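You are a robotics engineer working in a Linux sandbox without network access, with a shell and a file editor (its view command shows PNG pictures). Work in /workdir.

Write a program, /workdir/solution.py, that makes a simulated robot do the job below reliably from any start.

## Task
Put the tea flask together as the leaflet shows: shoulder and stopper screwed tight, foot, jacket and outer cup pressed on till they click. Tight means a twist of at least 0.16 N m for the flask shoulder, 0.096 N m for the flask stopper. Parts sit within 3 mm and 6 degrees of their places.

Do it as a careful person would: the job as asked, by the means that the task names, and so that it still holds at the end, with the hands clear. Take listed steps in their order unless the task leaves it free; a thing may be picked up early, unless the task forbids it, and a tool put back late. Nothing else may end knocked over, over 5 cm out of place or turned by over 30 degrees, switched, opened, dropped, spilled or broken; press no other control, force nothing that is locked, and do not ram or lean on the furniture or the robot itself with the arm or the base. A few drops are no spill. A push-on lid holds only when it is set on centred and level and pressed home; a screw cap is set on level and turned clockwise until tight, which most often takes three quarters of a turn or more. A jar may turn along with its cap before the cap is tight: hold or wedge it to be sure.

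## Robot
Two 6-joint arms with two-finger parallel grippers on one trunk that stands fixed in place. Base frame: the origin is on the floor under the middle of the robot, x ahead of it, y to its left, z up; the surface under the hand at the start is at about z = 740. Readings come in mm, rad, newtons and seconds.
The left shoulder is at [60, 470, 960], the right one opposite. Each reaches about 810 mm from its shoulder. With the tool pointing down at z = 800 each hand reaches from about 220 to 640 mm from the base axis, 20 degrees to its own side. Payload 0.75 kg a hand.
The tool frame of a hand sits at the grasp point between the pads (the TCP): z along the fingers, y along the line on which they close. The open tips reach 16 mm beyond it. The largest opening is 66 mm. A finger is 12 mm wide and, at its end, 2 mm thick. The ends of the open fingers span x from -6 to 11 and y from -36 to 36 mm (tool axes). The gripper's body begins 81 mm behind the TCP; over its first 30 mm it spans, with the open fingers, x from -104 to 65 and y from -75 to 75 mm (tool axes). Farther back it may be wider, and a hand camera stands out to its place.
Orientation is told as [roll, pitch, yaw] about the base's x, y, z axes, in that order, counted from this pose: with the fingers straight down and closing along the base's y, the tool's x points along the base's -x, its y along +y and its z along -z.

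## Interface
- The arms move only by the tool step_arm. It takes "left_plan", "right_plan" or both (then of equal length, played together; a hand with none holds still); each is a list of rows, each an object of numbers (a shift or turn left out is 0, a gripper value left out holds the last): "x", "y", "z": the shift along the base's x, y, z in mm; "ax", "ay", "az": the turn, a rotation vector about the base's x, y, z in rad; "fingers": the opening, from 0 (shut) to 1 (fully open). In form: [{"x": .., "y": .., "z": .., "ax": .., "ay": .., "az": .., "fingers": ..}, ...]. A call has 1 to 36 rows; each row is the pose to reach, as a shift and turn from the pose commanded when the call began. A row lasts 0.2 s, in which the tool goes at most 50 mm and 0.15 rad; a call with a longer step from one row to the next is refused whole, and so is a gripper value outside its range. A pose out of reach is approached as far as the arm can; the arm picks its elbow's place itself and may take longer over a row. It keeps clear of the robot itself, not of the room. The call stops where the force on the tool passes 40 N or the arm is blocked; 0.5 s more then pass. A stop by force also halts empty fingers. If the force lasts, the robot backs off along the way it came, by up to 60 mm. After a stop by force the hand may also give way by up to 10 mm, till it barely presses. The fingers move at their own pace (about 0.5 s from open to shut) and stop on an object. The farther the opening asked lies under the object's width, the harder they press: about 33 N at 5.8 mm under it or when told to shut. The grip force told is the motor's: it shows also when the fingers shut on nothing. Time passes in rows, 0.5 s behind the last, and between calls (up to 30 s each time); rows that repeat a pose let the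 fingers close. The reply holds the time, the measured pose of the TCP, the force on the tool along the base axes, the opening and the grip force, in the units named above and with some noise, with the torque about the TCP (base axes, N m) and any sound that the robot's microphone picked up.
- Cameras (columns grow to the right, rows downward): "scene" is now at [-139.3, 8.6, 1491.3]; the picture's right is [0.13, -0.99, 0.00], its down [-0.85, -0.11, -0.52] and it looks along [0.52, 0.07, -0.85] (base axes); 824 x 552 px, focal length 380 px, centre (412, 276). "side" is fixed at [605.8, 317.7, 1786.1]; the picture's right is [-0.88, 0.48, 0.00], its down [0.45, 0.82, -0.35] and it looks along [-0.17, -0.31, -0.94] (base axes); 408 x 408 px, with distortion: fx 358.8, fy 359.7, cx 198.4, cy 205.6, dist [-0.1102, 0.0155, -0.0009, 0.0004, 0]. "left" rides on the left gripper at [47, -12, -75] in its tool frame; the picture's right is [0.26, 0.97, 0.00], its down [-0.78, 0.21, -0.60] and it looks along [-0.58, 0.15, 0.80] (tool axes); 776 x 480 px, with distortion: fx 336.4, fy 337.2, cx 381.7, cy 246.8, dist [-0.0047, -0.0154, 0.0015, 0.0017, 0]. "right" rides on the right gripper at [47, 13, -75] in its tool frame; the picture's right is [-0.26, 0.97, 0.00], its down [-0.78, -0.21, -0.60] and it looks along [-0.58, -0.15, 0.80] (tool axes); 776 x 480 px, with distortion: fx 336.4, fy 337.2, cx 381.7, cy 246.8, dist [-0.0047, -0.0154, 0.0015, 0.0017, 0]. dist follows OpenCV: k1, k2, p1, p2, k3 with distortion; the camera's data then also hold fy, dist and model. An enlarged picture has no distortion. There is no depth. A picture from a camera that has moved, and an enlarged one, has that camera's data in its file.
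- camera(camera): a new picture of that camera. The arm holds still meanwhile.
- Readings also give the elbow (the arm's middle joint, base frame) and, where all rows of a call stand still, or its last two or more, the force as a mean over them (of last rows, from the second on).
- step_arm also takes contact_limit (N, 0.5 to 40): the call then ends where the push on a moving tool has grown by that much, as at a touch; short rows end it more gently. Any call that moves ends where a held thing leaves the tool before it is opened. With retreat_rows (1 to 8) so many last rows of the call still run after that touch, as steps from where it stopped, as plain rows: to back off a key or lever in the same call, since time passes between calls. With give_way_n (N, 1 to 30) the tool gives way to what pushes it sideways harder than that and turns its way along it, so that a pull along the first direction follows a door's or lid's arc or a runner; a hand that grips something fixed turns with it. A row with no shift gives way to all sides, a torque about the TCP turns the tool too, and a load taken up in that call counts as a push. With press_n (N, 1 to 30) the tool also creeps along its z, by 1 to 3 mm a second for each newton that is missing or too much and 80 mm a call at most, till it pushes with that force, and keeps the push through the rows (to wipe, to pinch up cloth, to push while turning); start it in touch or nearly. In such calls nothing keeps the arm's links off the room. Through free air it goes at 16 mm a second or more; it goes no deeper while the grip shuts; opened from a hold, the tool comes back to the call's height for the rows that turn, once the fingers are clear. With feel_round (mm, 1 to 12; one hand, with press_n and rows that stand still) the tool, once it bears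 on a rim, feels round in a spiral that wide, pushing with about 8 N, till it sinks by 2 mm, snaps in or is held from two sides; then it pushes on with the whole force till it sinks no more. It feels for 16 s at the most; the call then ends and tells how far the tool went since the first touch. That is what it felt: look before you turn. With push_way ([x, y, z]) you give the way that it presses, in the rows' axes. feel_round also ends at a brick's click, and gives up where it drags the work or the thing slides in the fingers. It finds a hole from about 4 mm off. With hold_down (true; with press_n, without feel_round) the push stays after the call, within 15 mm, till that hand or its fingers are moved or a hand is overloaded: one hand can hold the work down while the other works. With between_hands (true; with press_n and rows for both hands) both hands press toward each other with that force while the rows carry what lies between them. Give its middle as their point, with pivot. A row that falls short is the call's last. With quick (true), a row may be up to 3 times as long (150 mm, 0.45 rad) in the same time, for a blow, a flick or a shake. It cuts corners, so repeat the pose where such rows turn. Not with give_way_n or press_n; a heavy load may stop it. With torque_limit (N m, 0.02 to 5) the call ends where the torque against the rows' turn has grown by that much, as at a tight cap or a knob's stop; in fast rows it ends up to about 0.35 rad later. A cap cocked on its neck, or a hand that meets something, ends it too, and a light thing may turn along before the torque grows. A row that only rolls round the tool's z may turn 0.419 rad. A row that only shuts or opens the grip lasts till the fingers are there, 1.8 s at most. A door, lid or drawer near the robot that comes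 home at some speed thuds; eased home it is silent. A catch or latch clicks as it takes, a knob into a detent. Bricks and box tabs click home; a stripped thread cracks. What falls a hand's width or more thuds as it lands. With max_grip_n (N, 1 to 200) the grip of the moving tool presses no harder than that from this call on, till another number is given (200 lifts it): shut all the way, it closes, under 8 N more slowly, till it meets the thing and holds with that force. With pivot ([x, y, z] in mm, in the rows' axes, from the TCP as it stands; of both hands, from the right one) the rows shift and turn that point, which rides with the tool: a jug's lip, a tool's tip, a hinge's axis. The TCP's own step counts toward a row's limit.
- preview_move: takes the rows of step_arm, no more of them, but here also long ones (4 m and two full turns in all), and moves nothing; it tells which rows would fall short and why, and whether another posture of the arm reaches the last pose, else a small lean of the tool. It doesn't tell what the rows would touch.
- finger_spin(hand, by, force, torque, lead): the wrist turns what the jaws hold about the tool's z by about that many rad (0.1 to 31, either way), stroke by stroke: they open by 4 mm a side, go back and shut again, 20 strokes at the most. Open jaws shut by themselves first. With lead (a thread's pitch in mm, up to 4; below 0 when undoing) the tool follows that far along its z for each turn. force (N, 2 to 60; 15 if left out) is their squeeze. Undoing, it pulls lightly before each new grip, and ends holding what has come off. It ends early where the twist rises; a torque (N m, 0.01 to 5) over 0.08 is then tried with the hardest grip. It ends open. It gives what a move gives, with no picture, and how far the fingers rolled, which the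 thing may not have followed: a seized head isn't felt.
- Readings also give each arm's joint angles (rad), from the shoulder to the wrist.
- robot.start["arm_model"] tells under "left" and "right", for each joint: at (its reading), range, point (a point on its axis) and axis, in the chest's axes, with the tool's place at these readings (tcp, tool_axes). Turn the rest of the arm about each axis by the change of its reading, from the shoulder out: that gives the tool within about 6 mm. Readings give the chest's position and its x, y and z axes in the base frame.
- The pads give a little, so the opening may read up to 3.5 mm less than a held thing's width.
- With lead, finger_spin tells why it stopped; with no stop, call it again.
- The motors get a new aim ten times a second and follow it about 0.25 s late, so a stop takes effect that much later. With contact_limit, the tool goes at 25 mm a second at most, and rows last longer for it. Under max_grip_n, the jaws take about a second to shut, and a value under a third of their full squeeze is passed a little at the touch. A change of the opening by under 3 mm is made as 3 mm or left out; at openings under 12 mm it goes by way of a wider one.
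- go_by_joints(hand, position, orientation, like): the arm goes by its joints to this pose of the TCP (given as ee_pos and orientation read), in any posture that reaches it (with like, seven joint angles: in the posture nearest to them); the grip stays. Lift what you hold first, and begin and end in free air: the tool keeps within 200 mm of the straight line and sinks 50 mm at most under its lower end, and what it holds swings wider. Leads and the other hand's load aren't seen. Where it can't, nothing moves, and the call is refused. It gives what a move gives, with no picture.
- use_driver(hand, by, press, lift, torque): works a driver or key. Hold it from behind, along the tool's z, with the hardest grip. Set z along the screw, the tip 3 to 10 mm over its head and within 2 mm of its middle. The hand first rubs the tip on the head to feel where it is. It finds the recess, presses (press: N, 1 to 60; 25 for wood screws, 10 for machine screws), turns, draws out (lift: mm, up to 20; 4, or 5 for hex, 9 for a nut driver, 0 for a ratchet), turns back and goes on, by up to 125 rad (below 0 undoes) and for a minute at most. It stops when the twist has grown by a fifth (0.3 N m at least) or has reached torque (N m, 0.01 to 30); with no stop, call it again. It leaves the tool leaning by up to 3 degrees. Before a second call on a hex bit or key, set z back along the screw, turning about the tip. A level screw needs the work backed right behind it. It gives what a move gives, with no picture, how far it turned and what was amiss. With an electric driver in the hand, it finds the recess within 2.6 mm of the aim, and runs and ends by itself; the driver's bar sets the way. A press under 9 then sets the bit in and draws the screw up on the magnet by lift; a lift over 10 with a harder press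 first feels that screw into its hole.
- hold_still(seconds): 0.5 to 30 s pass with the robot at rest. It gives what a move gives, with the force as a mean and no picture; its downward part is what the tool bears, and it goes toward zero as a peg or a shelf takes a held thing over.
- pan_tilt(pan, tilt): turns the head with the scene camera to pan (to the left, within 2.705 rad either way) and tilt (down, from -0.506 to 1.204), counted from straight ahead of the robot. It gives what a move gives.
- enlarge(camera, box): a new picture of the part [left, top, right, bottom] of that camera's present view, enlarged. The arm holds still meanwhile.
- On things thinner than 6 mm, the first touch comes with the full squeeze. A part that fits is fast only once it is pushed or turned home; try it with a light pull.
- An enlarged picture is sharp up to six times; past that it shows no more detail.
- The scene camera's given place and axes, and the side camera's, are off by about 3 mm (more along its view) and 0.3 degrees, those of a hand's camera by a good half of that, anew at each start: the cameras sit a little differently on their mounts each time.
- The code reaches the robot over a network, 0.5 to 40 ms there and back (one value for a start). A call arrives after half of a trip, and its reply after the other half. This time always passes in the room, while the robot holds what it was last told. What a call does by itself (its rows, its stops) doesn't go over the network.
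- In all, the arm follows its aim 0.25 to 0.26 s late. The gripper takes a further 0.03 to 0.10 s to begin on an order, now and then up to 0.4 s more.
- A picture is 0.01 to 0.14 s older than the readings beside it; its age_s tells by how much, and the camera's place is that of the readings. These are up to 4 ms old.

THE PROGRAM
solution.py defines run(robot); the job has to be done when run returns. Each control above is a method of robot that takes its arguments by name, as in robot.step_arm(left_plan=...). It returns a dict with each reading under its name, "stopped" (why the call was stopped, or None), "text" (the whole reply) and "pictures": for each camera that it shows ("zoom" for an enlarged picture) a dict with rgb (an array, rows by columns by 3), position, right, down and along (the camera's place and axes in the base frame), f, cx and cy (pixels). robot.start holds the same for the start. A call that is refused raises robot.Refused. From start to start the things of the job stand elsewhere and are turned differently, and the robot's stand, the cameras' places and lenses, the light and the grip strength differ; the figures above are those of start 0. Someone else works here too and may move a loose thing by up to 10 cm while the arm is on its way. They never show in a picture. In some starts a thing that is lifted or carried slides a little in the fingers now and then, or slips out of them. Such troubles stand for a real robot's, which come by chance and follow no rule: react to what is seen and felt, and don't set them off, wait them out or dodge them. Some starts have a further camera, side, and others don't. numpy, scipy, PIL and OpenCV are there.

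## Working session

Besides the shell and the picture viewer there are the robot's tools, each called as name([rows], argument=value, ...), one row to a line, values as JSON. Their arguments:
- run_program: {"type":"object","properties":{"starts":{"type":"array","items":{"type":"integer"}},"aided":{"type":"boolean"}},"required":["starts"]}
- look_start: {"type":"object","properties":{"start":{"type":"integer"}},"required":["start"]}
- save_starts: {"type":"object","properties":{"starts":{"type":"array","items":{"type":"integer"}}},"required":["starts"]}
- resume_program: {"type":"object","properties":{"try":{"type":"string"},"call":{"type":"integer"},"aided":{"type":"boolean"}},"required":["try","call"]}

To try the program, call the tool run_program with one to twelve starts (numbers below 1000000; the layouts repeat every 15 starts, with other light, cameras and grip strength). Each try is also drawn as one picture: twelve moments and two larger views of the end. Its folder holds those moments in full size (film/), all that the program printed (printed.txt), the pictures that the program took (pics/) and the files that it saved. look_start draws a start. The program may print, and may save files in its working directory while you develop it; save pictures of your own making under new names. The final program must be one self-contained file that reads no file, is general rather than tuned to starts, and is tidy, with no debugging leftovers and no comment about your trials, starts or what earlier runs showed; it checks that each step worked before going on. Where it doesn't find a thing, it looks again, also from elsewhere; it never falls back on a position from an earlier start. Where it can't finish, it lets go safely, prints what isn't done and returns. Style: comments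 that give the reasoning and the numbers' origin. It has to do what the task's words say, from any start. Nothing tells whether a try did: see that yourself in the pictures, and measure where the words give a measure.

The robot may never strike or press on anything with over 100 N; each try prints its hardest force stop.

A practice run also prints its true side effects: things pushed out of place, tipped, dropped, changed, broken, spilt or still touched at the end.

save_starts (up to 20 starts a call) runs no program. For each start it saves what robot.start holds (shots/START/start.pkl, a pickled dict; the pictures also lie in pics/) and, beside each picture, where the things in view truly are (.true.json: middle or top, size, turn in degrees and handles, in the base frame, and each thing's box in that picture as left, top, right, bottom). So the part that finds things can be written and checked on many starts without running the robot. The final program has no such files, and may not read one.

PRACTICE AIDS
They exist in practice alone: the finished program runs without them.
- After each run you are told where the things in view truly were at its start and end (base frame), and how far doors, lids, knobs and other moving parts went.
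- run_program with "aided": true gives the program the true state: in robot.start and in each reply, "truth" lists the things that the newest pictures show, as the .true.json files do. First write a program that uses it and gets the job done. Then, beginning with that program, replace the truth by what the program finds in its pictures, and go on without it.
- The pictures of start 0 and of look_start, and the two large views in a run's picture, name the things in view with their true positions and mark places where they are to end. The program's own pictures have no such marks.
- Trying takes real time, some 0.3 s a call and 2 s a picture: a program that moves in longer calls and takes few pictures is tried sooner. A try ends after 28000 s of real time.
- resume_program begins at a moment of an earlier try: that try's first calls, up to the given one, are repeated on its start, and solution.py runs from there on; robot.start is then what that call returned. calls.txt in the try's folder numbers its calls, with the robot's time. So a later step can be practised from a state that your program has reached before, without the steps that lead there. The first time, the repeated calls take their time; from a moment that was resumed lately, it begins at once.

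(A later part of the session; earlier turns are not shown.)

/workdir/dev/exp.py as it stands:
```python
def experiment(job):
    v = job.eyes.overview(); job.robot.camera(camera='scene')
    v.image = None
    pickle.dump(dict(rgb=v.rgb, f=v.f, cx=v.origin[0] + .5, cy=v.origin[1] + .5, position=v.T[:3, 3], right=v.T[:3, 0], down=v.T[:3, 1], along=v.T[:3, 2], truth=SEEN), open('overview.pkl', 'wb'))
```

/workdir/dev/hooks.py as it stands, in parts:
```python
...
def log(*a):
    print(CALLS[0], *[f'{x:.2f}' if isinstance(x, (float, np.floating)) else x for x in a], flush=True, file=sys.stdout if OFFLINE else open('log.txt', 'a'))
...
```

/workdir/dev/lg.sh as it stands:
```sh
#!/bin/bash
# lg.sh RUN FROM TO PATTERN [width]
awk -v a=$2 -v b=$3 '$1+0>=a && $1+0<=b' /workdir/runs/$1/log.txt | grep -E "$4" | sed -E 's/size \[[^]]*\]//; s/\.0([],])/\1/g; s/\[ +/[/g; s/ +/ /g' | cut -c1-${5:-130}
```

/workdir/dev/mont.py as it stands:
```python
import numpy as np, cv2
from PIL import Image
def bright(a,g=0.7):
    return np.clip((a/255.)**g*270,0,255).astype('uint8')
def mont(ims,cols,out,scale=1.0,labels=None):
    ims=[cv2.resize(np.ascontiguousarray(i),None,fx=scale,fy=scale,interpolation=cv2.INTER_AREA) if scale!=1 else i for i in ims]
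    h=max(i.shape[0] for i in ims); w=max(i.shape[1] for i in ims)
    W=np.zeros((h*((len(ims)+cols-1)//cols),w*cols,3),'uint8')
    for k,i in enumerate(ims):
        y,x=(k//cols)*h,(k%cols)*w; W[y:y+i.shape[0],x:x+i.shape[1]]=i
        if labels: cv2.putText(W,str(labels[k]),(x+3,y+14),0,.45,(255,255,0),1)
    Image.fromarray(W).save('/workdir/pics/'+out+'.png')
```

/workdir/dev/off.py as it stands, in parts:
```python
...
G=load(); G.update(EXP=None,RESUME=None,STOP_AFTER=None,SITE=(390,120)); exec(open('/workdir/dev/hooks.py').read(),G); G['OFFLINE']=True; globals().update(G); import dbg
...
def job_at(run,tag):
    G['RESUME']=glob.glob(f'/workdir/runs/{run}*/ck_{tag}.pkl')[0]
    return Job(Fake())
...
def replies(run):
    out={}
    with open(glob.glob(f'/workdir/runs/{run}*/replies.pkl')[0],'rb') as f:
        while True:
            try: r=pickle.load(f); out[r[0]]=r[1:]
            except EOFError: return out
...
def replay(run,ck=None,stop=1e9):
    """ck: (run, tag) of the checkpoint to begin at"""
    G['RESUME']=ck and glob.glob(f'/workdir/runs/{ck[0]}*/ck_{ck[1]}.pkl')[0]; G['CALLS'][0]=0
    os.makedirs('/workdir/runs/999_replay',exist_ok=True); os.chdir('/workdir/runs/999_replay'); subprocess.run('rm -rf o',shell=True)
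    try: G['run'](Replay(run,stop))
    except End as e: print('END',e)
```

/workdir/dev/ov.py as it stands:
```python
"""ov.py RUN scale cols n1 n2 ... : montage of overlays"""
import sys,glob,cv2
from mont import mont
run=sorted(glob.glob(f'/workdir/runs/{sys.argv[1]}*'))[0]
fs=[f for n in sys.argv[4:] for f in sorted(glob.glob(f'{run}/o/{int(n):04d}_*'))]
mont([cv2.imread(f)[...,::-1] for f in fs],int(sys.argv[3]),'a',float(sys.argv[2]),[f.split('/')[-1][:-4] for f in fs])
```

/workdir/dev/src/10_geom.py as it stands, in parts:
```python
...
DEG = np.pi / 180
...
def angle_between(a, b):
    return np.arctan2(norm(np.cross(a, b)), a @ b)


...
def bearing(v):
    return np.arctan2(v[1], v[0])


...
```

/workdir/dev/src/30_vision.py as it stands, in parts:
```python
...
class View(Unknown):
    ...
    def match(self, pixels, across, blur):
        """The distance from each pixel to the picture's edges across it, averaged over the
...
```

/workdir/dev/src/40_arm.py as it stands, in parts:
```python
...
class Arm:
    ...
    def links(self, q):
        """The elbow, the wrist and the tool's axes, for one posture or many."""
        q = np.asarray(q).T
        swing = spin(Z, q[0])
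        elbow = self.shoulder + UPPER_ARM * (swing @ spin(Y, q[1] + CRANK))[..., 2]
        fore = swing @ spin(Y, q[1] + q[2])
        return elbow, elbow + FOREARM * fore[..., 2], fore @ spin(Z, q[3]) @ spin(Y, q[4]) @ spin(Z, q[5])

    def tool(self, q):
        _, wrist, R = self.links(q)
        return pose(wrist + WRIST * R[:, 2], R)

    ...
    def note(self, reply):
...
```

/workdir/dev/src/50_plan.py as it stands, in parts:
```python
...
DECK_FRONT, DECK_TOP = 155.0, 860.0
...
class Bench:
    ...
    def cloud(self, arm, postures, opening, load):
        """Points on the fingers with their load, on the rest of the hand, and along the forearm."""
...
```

View /workdir/pics/a.png

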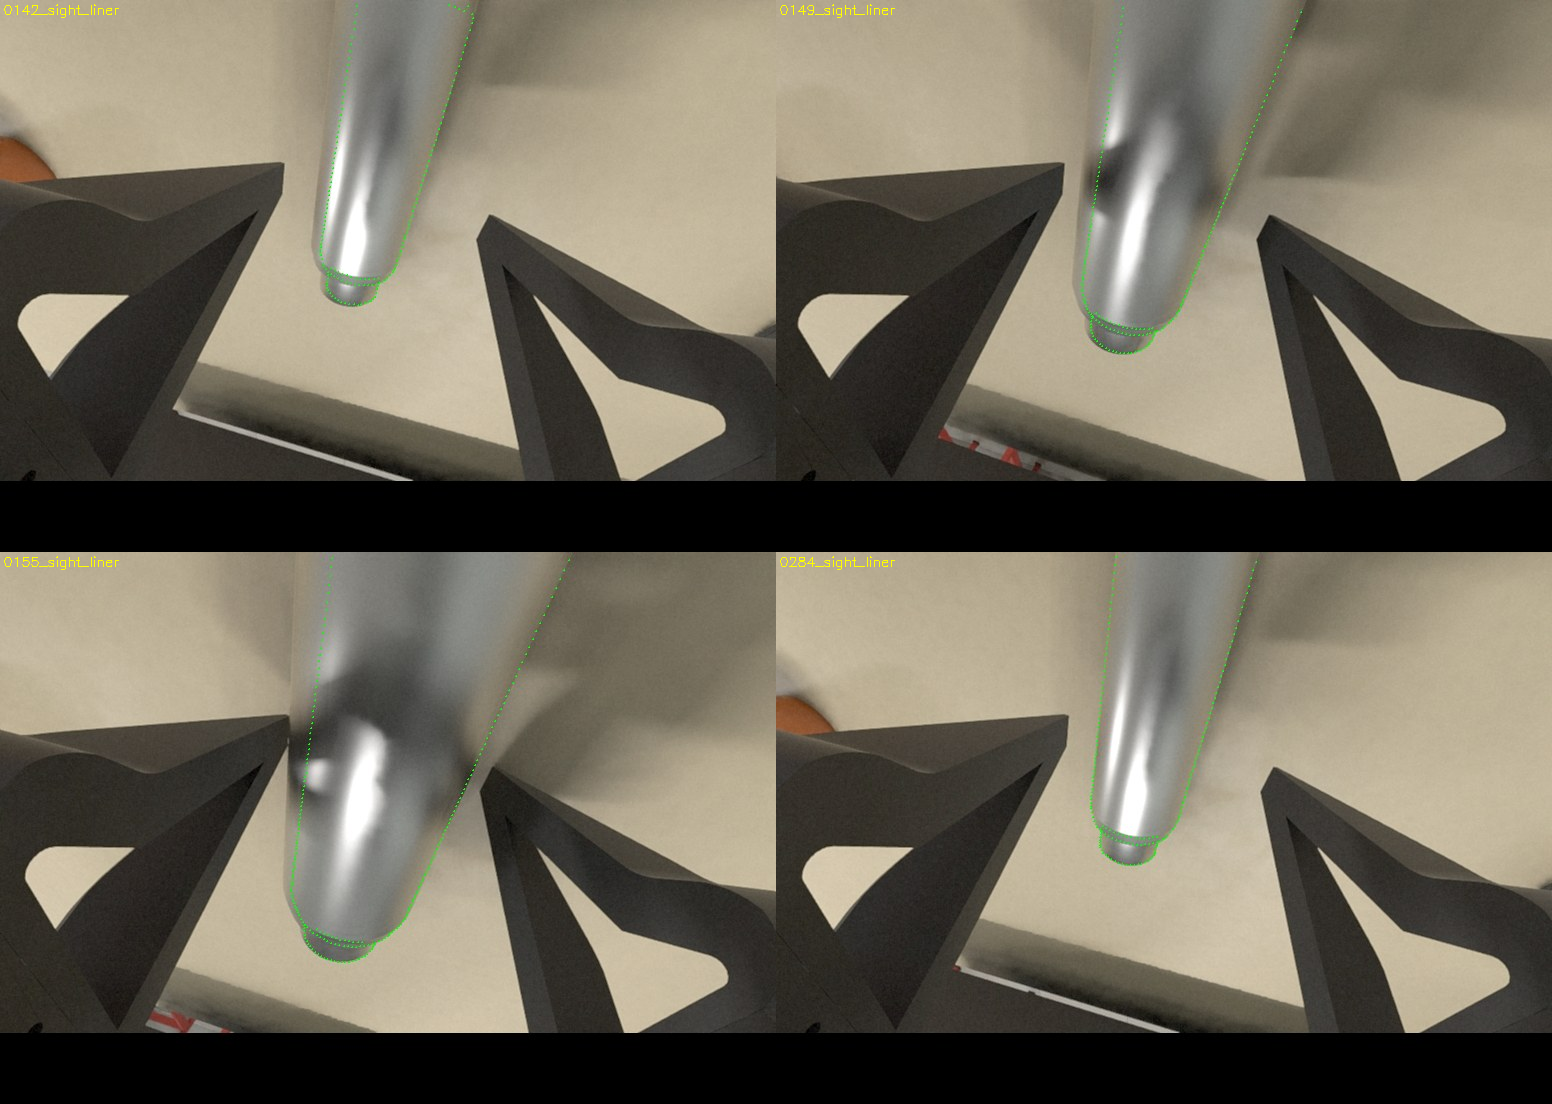

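```bash
cd /workdir/dev && cat > st1.py <<'E'
import glob,re,numpy as np
rows=[]
for f in sorted(glob.glob('/workdir/runs/02[67]*/log.txt')):
    L=open(f).read().split('\n'); k=0
    for i,l in enumerate(L):
        m=re.match(r'(\d+) sight (\w+) ([a-z ]+) \[(.*?)\] \[(.*?)\] support (\S+)',l)
        if not m: continue
        n=L[i+1]; p=L[i-1]
        first='miss' not in p and 'stroke' not in p
        if first: k+=1
        rows.append((f.split('/')[3],int(m[1]),m[2],m[3],first,k,np.array(m[4].split(),float),np.array(m[5].split(),float),float(m[6]),'TROUBLE' in n))
np.set_printoptions(precision=1,suppress=True,linewidth=200)
F=[r for r in rows if r[4] and not r[9]]
for name,sel in (('very first',[r for r in F if r[5]==1]),('later left',[r for r in F if r[5]>1 and r[2]=='left']),('right',[r for r in F if r[2]=='right']),('follow',[r for r in rows if not r[4]])):
    A=np.array([np.r_[r[6],r[7]] for r in sel]); print(name,len(A),'rms',np.sqrt((A**2).mean(0)),'p95',np.percentile(abs(A),95,0),'max',abs(A).max(0))
print('big z or low support:')
for r in rows:
    if (r[4] and abs(r[6][2])>9) or (not r[4] and abs(r[6][2])>5) or r[8]<0.7: print(r[0],r[1],r[2],r[3],'F' if r[4] else '-',r[5],r[6],r[7],r[8],'T' if r[9] else '')
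import collections
S=collections.defaultdict(list)
for r in rows:
    if not r[9]: S[r[3]].append(r[8])
for k,v in S.items(): print(k,len(v),np.percentile(v,[5,25,50,75]).round(2).tolist())
E
python3 st1.py | cut -c1-150
```

```text
very first 7 rms [3.  3.7 2.6 1.2 2.  0.7] p95 [4.5 5.9 4.3 2.3 3.2 1.2] max [4.5 6.3 4.7 2.6 3.6 1.3]
later left 152 rms [3.2 2.6 3.4 0.8 0.9 1.6] p95 [6.7 4.8 4.8 1.5 2.2 3. ] max [12.8  9.4 21.1  2.9  2.9  9.8]
right 36 rms [6.4 4.  4.2 1.5 1.5 2.4] p95 [12.7  8.   7.8  3.1  3.3  5.3] max [16.3  9.  13.2  4.   4.3  6.7]
follow 540 rms [0.9 0.9 0.9 0.3 0.4 0.3] p95 [1.6 1.6 1.8 0.7 0.7 0.8] max [6.6 6.5 5.7 2.5 4.3 2.2]
big z or low support:
027_start10 142 left liner F 4 [ 7.5 -6.3 21.1] [-0.8 -1.6 -2.1] 0.78 
027_start10 147 left liner - 4 [-1.6  1.8 -5.7] [ 0.2 -0.2  0.2] 0.73 
027_start10 155 left liner - 4 [-3.1  1.4 -4.3] [ 0.  -0.4  0.4] 0.66 
027_start10 176 left liner F 5 [ 9.4 -4.8 14.8] [-0.3 -0.1 -1. ] 0.66 
027_start10 204 left liner F 6 [10.5 -4.3 11.7] [-0.2  0.8 -0.7] 0.64 
027_start10 206 left liner - 6 [ 1.9 -2.1  5.4] [-0.4 -0.1 -1.1] 0.77 
027_start10 232 left liner F 7 [12.8 -4.  10.4] [ 0.1  1.5 -0.2] 0.62 
027_start10 234 left liner - 7 [ 1.8 -1.9  3.9] [-0.3  0.2 -0.8] 0.68 
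027_start10 257 left liner F 8 [ 8.8 -4.3 13.3] [-0.2  0.  -0.8] 0.65 
027_start12 83 left foot F 3 [11.2 -4.6  1. ] [-4.9 -4.2  0.7] 0.17 T
027_start13 526 right gasket F 13 [-10.4   2.6  -4.3] [1.2 5.  0.7] 0.21 T
027_start13 793 right jacket F 20 [  9.5   4.4 -13.2] [-0.6 -1.6  0.9] 0.93 
027_start13 931 right jacket F 22 [  7.3   3.5 -12.8] [ 0.1 -1.7  0.9] 0.88 
027_start4 618 left gasket F 12 [-4.2 11.8 -5.1] [3.2 2.7 2.2] 0.15 T
027_start6 720 left loop - 18 [-0.   0.4  0.4] [-0.  -0.1  0.9] 0.69 
027_start9 22 left boot F 1 [-11.4  -7.   -3.2] [-1.1  4.7 -1.4] 0.24 T
boot 28 [0.88, 0.92, 0.93, 0.96]
foot 38 [0.9, 0.92, 0.93, 0.95]
cushion 37 [0.98, 0.99, 1.0, 1.0]
liner 83 [0.66, 0.81, 0.9, 0.92]
jacket 97 [0.81, 0.87, 0.9, 0.94]
loop 119 [0.74, 0.95, 0.97, 0.97]
gasket 60 [0.82, 0.87, 0.97, 0.98]
strainer 59 [0.73, 0.79, 0.86, 0.92]
shoulder 60 [0.79, 0.81, 0.82, 0.86]
stopper 70 [0.81, 0.88, 0.89, 0.9]
inner cup 49 [0.92, 0.94, 0.96, 0.99]
outer cup 26 [0.97, 0.98, 0.99, 1.0]
```

```bash
cd /workdir/dev && cp -r src bak/src_027 && cat load.py build.py && cat > cap.py <<'E'
import sys,io,contextlib
from off import *
out=[]
def spy(self,arm,part,reach):
    size = 1.4 * max(2 * part.radius, part.height) + 30 + 2 * reach
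    c0=G['CALLS'][0]
    st=dict(run=run_,call=c0+1,arm=arm.name,T=arm.T,opening=arm.opening,mount=self.eyes.mounts[arm.name],part=part.name,reach=reach,parts={p.name:p.T for p in self.bench.parts},built=[p.name for p in self.bench.built],
      arms=[{k: (v.name if k == 'held' and v else v) for k, v in a.__dict__.items() if k not in('robot','errors','heard')} for a in self.arms],eyes=({k:dict(l) for k,l in self.eyes.lenses.items()} if not out else None,dict(self.eyes.mounts)))
    out.append(st)
    try: old(self,arm,part,reach)
    finally: st['after']=arm.T
old=G['Handler'].sight; G['Handler'].sight=spy; G['show']=lambda *a,**k:None
for run_,stop in [a.split(':') for a in sys.argv[1:]]:
    out.clear()
    with contextlib.redirect_stdout(io.StringIO()) as f: replay(run_,None,int(stop))
    print(run_,len(out),f.getvalue()[-80:],flush=True)
    pickle.dump(out,open(f'/workdir/dev/cap_{run_}.pkl','wb'))
E
export OMP_NUM_THREADS=1 OPENBLAS_NUM_THREADS=1; grep -h "checkpoint jacket" /workdir/runs/027_start{4,6,7,8,9,10,12,13}/log.txt | cut -c1-60
```

```text
import glob,sys
def load(upto=99):
    g={}
    for f in sorted(glob.glob('/workdir/dev/src/*.py')):
        if int(f.split('/')[-1][:2])<=upto: exec(compile(open(f).read(),f,'exec'),g)
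    g['np'].set_printoptions(precision=2,suppress=True,linewidth=200,sign=' ',floatmode='fixed')
    return g
def undist(pic):
    import numpy as np, cv2
    K=np.array([[pic['f'],0,pic['cx']],[0,pic['fy'],pic['cy']],[0,0,1]]); K2=K.copy(); K2[1,1]=pic['f']
    return dict(pic,rgb=cv2.undistort(pic['rgb'],K,np.array(pic['dist'],float),None,K2))
"""python3 build.py final | python3 build.py KEY=VALUE ..."""
import glob, sys
src = [open(f).read().strip('\n') for f in sorted(glob.glob('/workdir/dev/src/*.py'))]
text = '\n\n\n'.join(src) + '\n'
if sys.argv[1:] == ['final']:
    text = ''.join(l for l in text.splitlines(True) if not l.rstrip().endswith('#dbg'))
else:
    cfg = dict(EXP='None', RESUME='None', STOP_AFTER='None', SITE='(390, 120)'); cfg.update(a.split('=', 1) for a in sys.argv[1:])
    text += '\n\n' + ''.join(f'{k} = {v}\n' for k, v in cfg.items()) + open('/workdir/dev/hooks.py').read() + (open('/workdir/dev/exp.py').read() if cfg['EXP'] != 'None' else '')
compile(text, 'solution.py', 'exec')
open('/workdir/solution.py', 'w').write(text); print(len(text.splitlines()), 'lines')
245 ==== checkpoint jacket sim 383.2 real 419 cpu 51
290 ==== checkpoint jacket sim 452.1 real 491 cpu 67
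472 ==== checkpoint jacket sim 758.3 real 771 cpu 95
384 ==== checkpoint jacket sim 602.7 real 643 cpu 101
306 ==== checkpoint jacket sim 509.8 real 549 cpu 74
323 ==== checkpoint jacket sim 538.7 real 583 cpu 88
332 ==== checkpoint jacket sim 554.5 real 610 cpu 103
341 ==== checkpoint jacket sim 571.0 real 635 cpu 117
350 ==== checkpoint jacket sim 587.0 real 669 cpu 132
359 ==== checkpoint jacket sim 604.0 real 694 cpu 147
368 ==== checkpoint jacket sim 620.1 real 720 cpu 161
377 ==== checkpoint jacket sim 636.3 real 746 cpu 175
282 ==== checkpoint jacket sim 450.9 real 470 cpu 59
331 ==== checkpoint jacket sim 597.9 real 625 cpu 131
252 ==== checkpoint jacket sim 381.1 real 431 cpu 55
313 ==== checkpoint jacket sim 492.3 real 503 cpu 56
```

```bash
cd /workdir/dev && export OMP_NUM_THREADS=1 OPENBLAS_NUM_THREADS=1; (python3 cap.py 027_start10:400 027_start4:330 027_start6:380 027_start7:550 > /tmp/c1.txt 2>&1 &) ; (python3 cap.py 027_start9:700 027_start8:310 027_start12:330 027_start13:400 > /tmp/c2.txt 2>&1 &) ; sleep 3; ./lg.sh 027_start9 340 620 "checkpoint|sight|miss|TROUBLE|!!|ferry|gripped|locate" 150 | head -70
```

```text
344 sight left jacket [0.86 0.95 -0.18] [-0.52 0.15 0.22] support 0.81
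344 miss 0 [-1.80 -0.71 -0.35] 0.49
347 sight left jacket [0.13 -0.25 0.23] [-0.14 0.02 0.04] support 0.81
347 miss 0 [-0.09 -0.54 -0.88] 0.11
348 gripped jacket 57.70 58.60
420 !! step_arm ['heard: snap'] None
425 ==== checkpoint loop sim 667.7 real 715 cpu 90
426 ferry loop right lean 0.00 [554.88 -167.05 748.00] -> [250.00 20.00 740.00]
433 sight right loop [-2.27 0.87 2.12] [-0.40 -0.21 0.26] support 0.92
433 miss 40.00 [2.68 0.49 -1.07] 0.48
433 miss 11.00 [2.68 0.49 -30.07] 0.48
435 sight right loop [-0.31 -0.49 -0.31] [-0.06 -0.09 -0.02] support 0.93
435 miss 11.00 [0.10 -0.32 0.80] 0.37
435 miss 0 [0.10 -0.32 -10.20] 0.37
440 sight right loop [-0.10 -0.16 -0.37] [0.00 -0.03 -0.01] support 0.94
440 miss 0 [-0.17 0.23 1.20] 0.20
441 gripped loop 1.80 4
458 locate loop [-5.27 -3.18] 0.94 TRUE [247, 29, 748] tilt 0 yaw 88.0 z [740, 756]
466 sight left loop [4.52 1.64 4.56] [-0.69 0.31 2.98] support 0.99
466 miss 48.00 [-0.20 0.43 -2.73] 0.80
466 miss 19.00 [-0.20 0.43 -31.73] 0.80
471 sight left loop [-1.35 0.33 0.12] [-0.21 -0.32 -0.02] support 0.98
471 miss 19.00 [-0.97 1.61 -0.14] 0.38
471 miss 0 [-0.97 1.61 -19.14] 0.38
472 !! step_arm ["left hand out of reach, approached as far as the arm can: row 4 (row 4: the arm would meet the robot's body; short by 7.0 mm and 0.0
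475 !! step_arm ["left hand out of reach, approached as far as the arm can: row 2 (row 2: the arm would meet the robot's body; short by 4.0 mm and 0.0
477 sight left loop [-0.33 0.41 -0.58] [-0.08 -0.06 -0.12] support 0.97
477 miss 0 [1.00 0.26 -6.91] 0.68
483 sight left loop [0.04 -0.30 -0.02] [0.08 0.02 -0.04] support 0.97
483 miss 0 [2.88 -2.28 -8.69] 0.94
484 !! step_arm ["left hand out of reach, approached as far as the arm can: row 3 (row 3: the arm would meet the robot's body; short by 4.0 mm and 0.0
489 sight left loop [0.14 0.30 -0.10] [-0.02 0.09 0.04] support 0.97
489 miss 0 [1.87 -3.04 -9.44] 0.61
495 sight left loop [0.04 -0.15 0.02] [-0.01 -0.05 0.01] support 0.97
495 miss 0 [0.58 -1.35 -7.75] 0.53
501 sight left loop [0.01 0.01 -0.09] [0.04 0.03 0.02] support 0.97
501 miss 0 [2.07 -2.97 -8.01] 1.03
507 sight left loop [-0.11 0.12 0.08] [-0.09 -0.02 -0.02] support 0.97
507 TROUBLE loop the hand does not get round the loop
520 ==== checkpoint loop sim 815.8 real 824 cpu 99
526 sight left loop [7.10 2.61 4.85] [-1.14 1.19 3.00] support 0.96
526 miss 48.00 [1.05 -4.21 -2.93] 1.76
526 miss 19.00 [1.05 -4.21 -31.93] 1.76
528 sight left loop [-2.78 -0.42 -0.21] [-0.01 -0.59 -0.20] support 0.98
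528 miss 19.00 [0.01 2.47 0.53] 0.47
530 sight left loop [-0.90 0.12 -0.17] [0.10 -0.44 -0.03] support 0.97
530 miss 19.00 [0.90 0.69 0.35] 0.43
530 miss 0 [0.90 0.69 -18.65] 0.43
531 !! step_arm ["left hand out of reach, approached as far as the arm can: row 4 (row 4: the arm would meet the robot's body; short by 6.0 mm and 0.0
532 !! step_arm ["left hand out of reach, approached as far as the arm can: row 3 (row 3: the arm would meet the robot's body; short by 6.0 mm and 0.0
535 !! step_arm ["left hand out of reach, approached as far as the arm can: row 4 (row 4: the arm would meet the robot's body; short by 3.0 mm and 0.0
536 sight left loop [-0.41 -0.11 -0.19] [0.05 -0.06 -0.13] support 0.97
536 miss 0 [1.27 -0.60 -6.60] 0.32
542 sight left loop [-0.25 0.16 -0.13] [-0.00 -0.06 0.03] support 0.97
542 miss 0 [3.10 -1.49 -7.13] 0.55
548 sight left loop [0.17 -0.10 0.10] [-0.03 0.04 0.01] support 0.97
548 miss 0 [1.03 0.46 -6.05] 0.13
554 sight left loop [0.42 0.21 -0.17] [-0.04 0.25 0.04] support 0.97
554 miss 0 [3.12 -4.92 -8.61] 0.60
560 sight left loop [-0.40 -0.22 0.13] [0.04 -0.33 -0.03] support 0.97
560 miss 0 [-2.14 -0.47 -5.65] 0.58
566 sight left loop [-0.03 0.07 -0.04] [-0.01 0.05 -0.06] support 0.97
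566 TROUBLE loop the hand does not get round the loop
579 ==== checkpoint loop sim 898.2 real 882 cpu 105
585 sight left loop [4.88 1.90 4.66] [-0.83 0.38 2.92] support 0.99
585 miss 48.00 [0.91 -2.38 -2.73] 1.20
585 miss 19.00 [0.91 -2.38 -31.73] 1.20
587 sight left loop [-1.09 0.29 -0.45] [-0.18 -0.15 -0.01] support 0.98
587 miss 19.00 [0.65 0.15 0.09] 0.40
587 miss 0 [0.65 0.15 -18.91] 0.40
```

```bash
cd /workdir/dev && grep -c "out of reach" /workdir/runs/0*/log.txt /workdir/runs/0*/printed.txt 2>/dev/null | grep -v ":0" ; grep -h "out of reach" /workdir/runs/027_start{6,9}/log.txt | head -3 | cut -c1-400; sed -n 1,200p src/20_shapes.py | grep -n -A22 "def hand_slabs"; cat > t1.py <<'E'
from off import *
job=job_at('027_start9','loop'); b=job.bench
for run in ('027_start9','027_start6'):
    R=replies(run); n=0
    for c,(name,kw,rep) in R.items():
        if 'meet the robot' in rep.get('text',''):
            arm=job.left if 'left hand out' in rep['text'] else job.right
            arm.note(rep); q=arm.read
            f,bk,fa=b.cloud(arm,[q],arm.opening,None); bk=bk[0]; el,wr,Rm=arm.links(q)
            g=np.maximum(bk[:,0]-DECK_FRONT,bk[:,2]-DECK_TOP); i=g.argmin()
            n+=1
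            if n<5: print(run,c,arm.name,arm.tool(q)[:3,3],'heading',round(bearing(-Rm[:,0])/DEG),'lean',round(angle_between(-Z,Rm[:,2])/DEG),'gap',g.min().round(1),bk[i],'wrist',wr,'q',q)
E
python3 t1.py
```

```text
/workdir/runs/027_start8/log.txt:2
/workdir/runs/027_start9/log.txt:23
/workdir/runs/024_start0/printed.txt:1
472   !! step_arm ["left hand out of reach, approached as far as the arm can: row 4 (row 4: the arm would meet the robot's body; short by 7.0 mm and 0.0 rad)"] None
475   !! step_arm ["left hand out of reach, approached as far as the arm can: row 2 (row 2: the arm would meet the robot's body; short by 4.0 mm and 0.0 rad)"] None
484   !! step_arm ["left hand out of reach, approached as far as the arm can: row 3 (row 3: the arm would meet the robot's body; short by 4.0 mm and 0.0 rad)"] None
113:def hand_slabs(opening):
114-    """The hand in its tool frame, measured from pictures of it: fingers, rail, wrist, the
115-    camera on its stalk and the bracket opposite."""
116-    def across(side, thickness):
117-        return sorted([side * opening / 2, side * (opening / 2 + thickness)])
118-    fingers = [Slab(15.5, (-0.5, 9), across(side, 2.5), -58, (-27, 29), across(side, 27)) for side in (1, -1)]
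119-    carriages = [Slab(-58, (-24, 24), across(side, 27), -76) for side in (1, -1)]
120-    return fingers + carriages + [Slab(-76, (-30, 30), (-75, 75), -106), Slab(-106, (-38, 32), (-32, 32), -235),
121-                                  Slab(-66, (30, 65), (-25, 25), -93), Slab(-86, (-104, -30), (-33, 33), -134)]
122-
123-
124-def finger_edges(opening):
125-    """The fingers' outline as the hand's own camera sees it: the tip and the edges leading to it."""
126-    lines = np.array([((8.8, -0.2, 14.2), (-0.7, -0.4, 13.8)), ((0.0, -0.5, 15.3), (-11.7, 2.7, -17.4)),
127-                      ((8.5, 1.0, 15.7), (15.4, 14.9, -17.7))])
128-    return Wire([(line + opening / 2 * Y) * [1, side, 1] for line in lines for side in (1, -1)])
027_start9 472 left [ 249.32   67.61  762.09] heading 79 lean 2 gap 11.6 [ 166.63   51.49  865.35] wrist [ 242.94   65.69  961.68] q [-1.15  0.63  1.69  0.05  0.81 -2.56]
027_start9 475 left [ 249.71   67.40  762.39] heading 79 lean 2 gap 12.0 [ 166.97   51.43  865.63] wrist [ 243.29   65.48  961.98] q [-1.15  0.63  1.69  0.05  0.81 -2.55]
027_start9 484 left [ 249.99   69.52  760.59] heading 78 lean 2 gap 12.7 [ 167.69   54.00  864.25] wrist [ 244.62   67.42  960.21] q [-1.14  0.63  1.70  0.04  0.81 -2.54]
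027_start9 531 left [ 251.50   64.22  762.70] heading 79 lean 2 gap 13.3 [ 168.35   48.73  865.68] wrist [ 244.42   62.46  962.26] q [-1.15  0.64  1.68  0.05  0.82 -2.55]
```

```bash
cd /workdir/dev && grep -h "TROUBLE" /workdir/runs/027_start6/log.txt | cut -c1-150; n=$(grep -h "get round" /workdir/runs/027_start6/log.txt | cut -d' ' -f1); ./lg.sh 027_start6 $((n-45)) $n "checkpoint|sight|miss|TROUBLE|!!|ferry|gripped|locate|seated|landed" 150; echo; ./lg.sh 027_start8 0 330 "checkpoint|TROUBLE|!!|ferry|locate|found (jac)" 230
```

```text
320 TROUBLE liner the liner does not sit as it should
395 TROUBLE liner the liner does not sit as it should
673 TROUBLE loop the hand does not get round the loop
631 seated? loop 6.14 -1.32 2.80 False TRUE [416, 146, 905] tilt 13 yaw 30.0 z [884, 925]
634 sight left loop [1.27 0.71 -0.46] [-0.44 -0.14 -0.11] support 0.79
634 miss 35 [-1.41 -1.00 -0.19] 0.56
634 miss 6 [-1.41 -1.00 -29.19] 0.56
637 sight left loop [0.61 0.36 -0.44] [-0.04 -0.07 0.60] support 0.74
637 miss 6 [-1.32 0.17 0.52] 0.19
637 miss 0 [-1.32 0.17 -5.48] 0.19
643 sight left loop [-0.02 0.64 0.30] [-0.10 0.08 0.81] support 0.75
643 miss 0 [-1.26 0.01 -4.95] 0.62
649 sight left loop [0.19 0.28 -0.09] [-0.04 0.03 0.64] support 0.75
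649 miss 0 [-1.22 -0.05 -4.97] 0.57
655 sight left loop [0.34 1.09 0.04] [-0.13 -0.01 0.84] support 0.75
655 miss 0 [-1.28 0.03 -4.94] 0.76
661 sight left loop [0.55 0.49 0.16] [0.10 -0.02 0.71] support 0.75
661 miss 0 [-1.27 -0.12 -4.97] 0.63
667 sight left loop [0.55 0.27 -0.14] [0.08 0.01 0.63] support 0.75
667 miss 0 [-1.31 -0.05 -4.92] 0.60
673 sight left loop [1.07 1.21 0.26] [-0.22 0.07 0.85] support 0.75
673 TROUBLE loop the hand does not get round the loop

18 found jacket None TRUE [729, 545, 772] tilt 89 yaw 120.0 z [737, 806]
18 ==== checkpoint boot sim 10.5 real 94 cpu 25
19 ferry inner cup left lean 0.00 [367.81 176.52 763.50] -> [316.00 284.00 740.00]
48 locate inner cup [0.17 0.71] 0.90 TRUE [316, 287, 764] tilt 0 yaw -75.0 z [740, 787]
49 ferry boot left lean 0.00 [565.16 224.83 746.50] -> [330.00 90.00 740.00]
78 locate boot [-0.04 -0.78] 0.86 TRUE [324, 89, 746] tilt 0 yaw 84.0 z [740, 753]
79 ==== checkpoint foot sim 127.7 real 174 cpu 29
80 ferry foot left lean 22.00 [695.32 360.08 755.00] -> [536.00 240.00 740.00]
106 locate foot [1.27 0.22] 0.96 TRUE [533, 241, 755] tilt 0 yaw 77.0 z [740, 770]
126 !! step_arm ["right hand out of reach, approached as far as the arm can: row 6 (row 6: the arm can't take that pose from this posture; short by 7.0 mm and 0.017 rad)"] None
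146 !! step_arm ['heard: snap'] None
151 ==== checkpoint cushion sim 233.5 real 267 cpu 36
173 !! step_arm ['right hand out of reach, approached as far as the arm can: row 3 (row 3: the arm is stretched; short by 3.0 mm and 0.0 rad)'] None
179 TROUBLE cushion the cushion cannot be made out at the flask
206 found jacket (array([729.48, 541.70, 771.58]), array([0.52, -0.86, 0.02])) TRUE [729, 545, 772] tilt 89 yaw 120.0 z [737, 806]
206 ==== checkpoint cushion sim 330.2 real 369 cpu 57
244 ==== checkpoint liner sim 408.3 real 440 cpu 65
306 ==== checkpoint jacket sim 509.8 real 549 cpu 74
307 TROUBLE jacket the hands have no room to work on the jacket
323 ==== checkpoint jacket sim 538.7 real 583 cpu 88
324 TROUBLE jacket the hands have no room to work on the jacket
```

```bash
cd /workdir/dev && ./lg.sh 027_start6 585 760 "checkpoint|inspect|TROUBLE|!!|seated|landed|press" 190; ls /workdir/runs/027_start6/o | awk -F_ '$1>=612 && $1<=720' | tr '\n' ' '
```

```text
587 inspect loop flask [3.20 -0.31] host [0.90 0.21] loose [2.04 -2.49 -0.53] [0.12 -0.32 2.28] cam [0.76 1.84 -1.20] [-0.18 -2.70 2.32] [0.94 0.83 0.96 0.92] [168 25 258 90] H [0.90 174.00 
590 inspect loop flask [-0.01 -0.21] host [0.49 0.17] loose [0.73 -0.05 -0.57] [0.27 -0.03 0.05] cam [0.68 0.09 -1.38] [0.28 -0.01 0.03] [0.93 0.96 0.98 0.93] [233 68 238 107] H [0.90 168.00
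593 inspect loop flask [0.10 0.10] host [0.51 0.08] loose [0.24 0.36 -0.15] [-0.13 -0.14 0.24] cam [0.27 0.01 -0.22] [-0.04 -0.07 0.07] [0.97 0.94 0.98 0.85] [185 100 218 136] H [0.92 155.00
605 inspect loop flask [-0.33 1.28] host [-0.03 -0.12] loose [-0.55 1.31 -2.17] [1.55 1.19 -0.51] cam [0.28 0.37 -0.57] [0.12 -0.00 0.00] [0.43 0.94 0.56 0.88] [139 104 125 165] H [0.71 214.
607 inspect loop flask [-0.52 1.47] host [-0.02 -0.10] loose [-0.04 2.52 10.97] [-7.21 11.11 -0.86] cam [0.45 -1.82 -0.46] [0.26 0.02 0.32] [1.00 0.97 0.99 0.87] [106 72 167 164] H [0.91 152
607 landed loop 16.43 TRUE [416, 147, 905] tilt 14 yaw 31.0 z [884, 925]
611 inspect loop flask [-0.42 -0.77] host [0.44 0.13] loose [-0.51 -1.10 -0.02] [-0.25 -0.07 -1.66] cam [0.30 1.04 0.67] [-0.22 0.04 0.06] [0.97 0.94 0.98 0.83] [162 103 205 180] H [0.90 190
611 seated? loop 0.19 16.42 13.36 False TRUE [416, 146, 905] tilt 14 yaw 30.0 z [885, 925]
626 press 3.50 [-0.52 -0.69 -0.19] [1.09 -0.92 12.02]
627 press 7.00 [-0.52 -0.69 -0.19] [-1.21 2.00 10.76]
631 inspect loop flask [0.19 -0.02] host [-0.05 -0.02] loose [6.05 1.13 -1.33] [-2.77 -0.41 0.24] cam [-0.14 0.42 -1.02] [0.19 -0.16 -0.06] [0.55 0.97 0.69 0.81] [90 104 84 177] H [0.68 237.
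631 seated? loop 6.14 -1.32 2.80 False TRUE [416, 146, 905] tilt 13 yaw 30.0 z [884, 925]
673 TROUBLE loop the hand does not get round the loop
692 ==== checkpoint loop sim 1101.1 real 1194 cpu 164
696 inspect loop flask [1.12 -0.12] host [-0.31 -0.01] loose [2.58 -5.54 -0.98] [-0.54 1.86 -6.02] cam [-3.69 2.13 -6.51] [0.74 -3.34 1.36] [0.55 0.93 0.74 0.79] [53 70 98 178] H [0.77 192.0
696 seated? loop 8.60 -2.29 3.69 False TRUE [417, 139, 904] tilt 14 yaw 24.0 z [883, 925]
729 press 3.50 [0.88 -3.53 -0.35] [3.99 -2.88 18.46]
730 press 7.00 [1.07 -3.64 -0.65] [3.85 -3.04 21.42]
734 inspect loop flask [1.30 -3.50] host [0.61 0.05] loose [0.50 -3.85 -1.45] [-0.02 0.16 1.59] cam [1.48 1.86 2.96] [-0.44 0.03 -0.10] [0.95 0.78 0.95 0.78] [162 106 145 150] H [0.86 211.00
734 seated? loop 0.84 -1.45 0.16 False TRUE [417, 133, 890] tilt 0 yaw 19.0 z [882, 898]
734 ==== checkpoint gasket sim 1194.2 real 1332 cpu 202
0614_sight_loop.jpg 0616_sight_loop.jpg 0618_sight_loop.jpg 0631_inspect_loop.jpg 0634_sight_loop.jpg 0637_sight_loop.jpg 0643_sight_loop.jpg 0649_sight_loop.jpg 0655_sight_loop.jpg 0661_sight_loop.jpg 0667_sight_loop.jpg 0673_sight_loop.jpg 0692_survey.jpg 0696_inspect_loop.jpg 0700_sight_loop.jpg 0702_sight_loop.jpg 0708_sight_loop.jpg 0714_sight_loop.jpg 0720_sight_loop.jpg 
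```

```bash
cd /workdir/dev && python3 ov.py 027_start8 0.62 2 18 206; cat src/60_survey.py
```

```text
# ------------------------------------------------------------------ survey

CELL, LUMP_HEIGHT = 2.0, 25.0
# Colours relative to the table's, which takes out the light and the camera's cast: the
# logarithms of brightness, of red over green and of blue over green. Measured in pictures.
STEEL, BLACK, ORANGE = (-0.25, -0.07, 0.15), (-1.28, -0.06, 0.17), (-0.37, 0.56, -0.47)
COLOURS = {'boot': (-0.56, -0.11, 0.22), 'foot': BLACK, 'cushion': (-0.23, 0.07, -0.88), 'liner': STEEL,
           'jacket': ORANGE, 'loop': (-0.7, -0.34, 0.65), 'gasket': (-0.38, -0.62, -0.32), 'strainer': STEEL,
           'shoulder': BLACK, 'stopper': (-0.58, 0.91, 0.1), 'inner cup': (0.26, -0.05, 0.08), 'outer cup': ORANGE}


def disc(diameter):
    return cv2.getStructuringElement(cv2.MORPH_ELLIPSE, (int(diameter / CELL) | 1,) * 2)


def opened(mask, diameter):
    """The mask without what is narrower than that. Beyond its border it counts as set."""
    margin = int(diameter / CELL)
    whole = cv2.morphologyEx(np.pad(mask, margin, constant_values=True).astype('u1'), cv2.MORPH_OPEN, disc(diameter))
    return whole[margin:-margin, margin:-margin] > 0


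def widened(mask, by):
    return cv2.dilate(mask.astype('u1'), disc(2 * by)) > 0


def resting_poses(part):
    """The kinds of pose in which a part may rest with its middle over the origin, each kind with
    its odds: short parts are laid out upright, and lie otherwise only after a fall."""
    def poses(turns, height):
        return [pose((TABLE + height) * Z - R @ (part.height / 2 * Z), R) for R in turns]
    yaws, kinds = spin(Z, np.arange(24) * 15 * DEG), []
    if not part.long:
        kinds.append((1.0, poses(yaws if len(part.shapes) > 1 else yaws[:1], part.height / 2)))
    if not part.long and part.name not in ('loop', 'gasket'):
        kinds.append((0.8, poses([turn(np.pi * X)], part.height / 2)))
    if part.height > part.radius:
        kinds.append((1.0 if part.long else 0.8, poses(yaws @ turn(np.pi / 2 * Y), part.radius - 0.5)))
    return kinds


class Ground:
    """A picture redrawn on the table's plane, in which parts are found by colour and shape.

    busy    the cells that are not bare table     large  those of them that are far wider than a part
    free    the cells that are in sight, and not hidden by something that has been found
    """

    def __init__(self, view):
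        self.view, self.eye = view, view.T[:3, 3]
        x, y = np.meshgrid(np.arange(140, 1000, CELL), np.arange(-520, 820, CELL), indexing='ij')
        self.points = np.stack([x, y, np.full_like(x, TABLE)], -1)
        self.rays = (self.points - self.eye) / norm(self.points - self.eye, axis=2, keepdims=True)
        pixels, depths = view.project(self.points)
        seen = (depths > 1) & ((pixels > 1) & (pixels < view.size - 2)).all(2)
        logs = np.log(cv2.remap(cv2.blur(view.rgb, (3, 3)), pixels.astype('f4'), None, cv2.INTER_LINEAR) + 15.0)
        logs = logs @ np.array([[1 / 3, 1, 0], [1 / 3, -1, -1], [1 / 3, 0, 1]])
        # The table fills most of the area, and its colour changes smoothly across it.
        terms = np.stack([(x / 500) ** i * (y / 500) ** j for i in range(3) for j in range(3 - i)], -1)
        inside = seen & (x > 250) & (x < 700) & (y > -400) & (y < 650)
        self.colours = logs - np.median(logs[inside], 0)
        for _ in range(3):
            plain = inside & (norm(self.colours / [0.2, 0.06, 0.06], axis=2) < 1)
            self.colours = logs - terms @ np.linalg.lstsq(terms[plain], logs[plain], None)[0]
        # Shadows only darken the table.
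        self.busy = ~seen | (norm((self.colours + [0.2, 0, 0]) / [0.42, 0.1, 0.085], axis=2) > 1)
        labels = cv2.connectedComponents(opened(~self.busy, 14).astype('u1'))[1]
        solid = labels != np.bincount(labels[inside & (labels > 0)]).argmax()
        # A wide disc cuts corners, and a narrow one puts them back.
        self.large = opened(solid, 50) & widened(opened(solid, 170), 40)
        self.known = np.zeros_like(seen)
        self.free = seen & ~self.large & (x > AREA[0][0]) & (x < AREA[0][1]) & (y > AREA[1][0]) & (y < AREA[1][1])

    def shape_of(self, body):
        """The cells that the body covers."""
        sight = body.centre - self.eye
        extent = max(norm(np.abs(shape.at + shape.section[:, 1:] * Z - body.middle) + shape.radius * (X + Y), axis=1).max()
                     for shape in body.shapes)
        near = self.rays @ unit(sight) > np.cos(extent / norm(sight))
        near[near] = body.hides(self.points[near] - Z, self.eye)
        return near

    def explain(self, body):
        self.known |= widened(self.shape_of(body), 3)
        self.free &= ~self.known

    def hides(self, thing):
        """Whether the place where the thing last was is largely behind what has been found."""
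        shape = thing.T is not None and self.shape_of(thing.body())
        return np.any(shape) and self.known[shape].mean() > 0.4

    def under(self, cell, height):
        """The place on the table of what shows in that cell from that height."""
        point = self.points[cell]
        return (point + (self.eye - point) * height / (self.eye[2] - TABLE)) * [1, 1, 0]

    def overlaps(self, match, body, reach=15):
        """How well (0 to 1) the body's shape covers a patch of the matching colour and no more,
        at the best of the shifts up to so many cells, and that shift."""
        shape = self.shape_of(body)
        if not shape.any():
            return 0.0, np.zeros(3)
        y, x, width, height = cv2.boundingRect(shape.astype('u1'))

        def cut(cells, margin):
            return np.pad(cells, 20)[x + 20 - margin:x + 20 + height + margin, y + 20 - margin:y + 20 + width + margin].astype('f4')
        shape, match, free = cut(shape, 5), cut(match, 5 + reach), cut(self.free, 5 + reach)
        inside, around, visible = (cv2.matchTemplate(cells, mask, cv2.TM_CCORR) for cells, mask in
                                   ((match, shape), (match, widened(shape, 9).astype('f4')), (free, shape)))
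        scores = inside / (np.maximum(visible, 0.6 * shape.sum()) + 2 * (around - inside))
        best = np.unravel_index(scores.argmax(), scores.shape)
        return scores.max(), CELL * np.r_[np.subtract(best, reach), 0]

    def guesses(self, part, match, kinds):
        """Rough poses, with their odds, in which the part would cover patches of its colour."""
        width = 0.5 * np.sqrt(part.radius * max(part.radius, part.height))
        patches, middle = cv2.GaussianBlur(match.astype('f4'), (0, 0), width / CELL), part.height / 2 * Z
        found = []
        for _ in range(8):
            cell = np.unravel_index(patches.argmax(), patches.shape)
            if patches[cell] < 0.1:
                break
            patches[norm(self.points - self.points[cell], axis=2) < 2.2 * part.radius] = 0
            for odds, poses in kinds:
                place = self.under(cell, carried(poses[0], middle)[2] - TABLE)
                tries = [(*self.overlaps(match, Body(part.shapes, shifted(T, place), middle=middle)), T) for T in poses]
                for overlap, shift, T in sorted(tries, key=lambda one: -one[0])[:4 if odds == 1 else 2]:
                    found.append((overlap, odds, shifted(T, place + shift)))
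        found.sort(key=lambda one: -one[0])
        return [(odds, T) for overlap, odds, T in found[:12] if overlap > 0.3]

    def find(self, part, others, fallen):
        """The part's pose, or None. Colour tells where to try, and its edges decide."""
        spread = [0.7, 0.09, 0.12] + 0.22 * norm(COLOURS[part.name][1:]) * (Y + Z)
        match = (norm((self.colours - COLOURS[part.name]) / spread, axis=2) < 1) & self.busy & self.free
        best, found = 0, None
        for odds, T in self.guesses(part, match, resting_poses(part)[:3 if fallen else 1]):
            lying = abs(T[2, 2]) < 0.7
            body = Body(part.shapes, T, (10, 10, 0.7 * lying), (0.02 * lying, 0.02 * lying, 0.15), part.height / 2 * Z)
            search([self.view], [body], others, [(body, body, on_table(8 if lying else 22))])
            (support, count), overlap = self.view.support(body, others), self.overlaps(match, body, 1)[0]
            # A pose that explains more edges counts for more.
            score = odds * overlap * (support - 0.55) * count
            STATS.append((part.name, round(float(score), 2), round(float(support), 2), round(float(overlap), 2), body.centre.round(), body.T[:3, 2].round(2)))  #dbg
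            if support > 0.66 and overlap > 0.3 and score > best:
                best, found = score, body.T
        return found

    def obstacles(self):
        """What is neither table nor part: low lumps, and the ground taken by the tall things
        that stand at the back."""
        left_over = opened((self.busy | self.large) & ~self.known, 22)
        beside = widened(self.large, 15)
        count, labels = cv2.connectedComponents((left_over & self.free & ~beside).astype('u1'))
        lumps = []
        for blob in (labels == label for label in range(1, count)):
            # Its top, the brightest face and as high as the wooden block's, lies over ground that it covers.
            light = self.colours[..., 0]
            top = self.under(opened(blob & (light > np.median(light[blob]) - 0.1), 10), LUMP_HEIGHT)
            top = top[(blob | self.known)[tuple(((top - self.points[0, 0])[:, :2] / CELL).round().astype(int).clip(0).T)]]
            if len(top) * CELL ** 2 > 1000:
                lumps.append(Lump(top, LUMP_HEIGHT))
        walls = self.points[::4, ::4][(left_over & beside & (self.points[..., 0] > 600))[::4, ::4]]
        return lumps, cKDTree(walls[:, :2])
```

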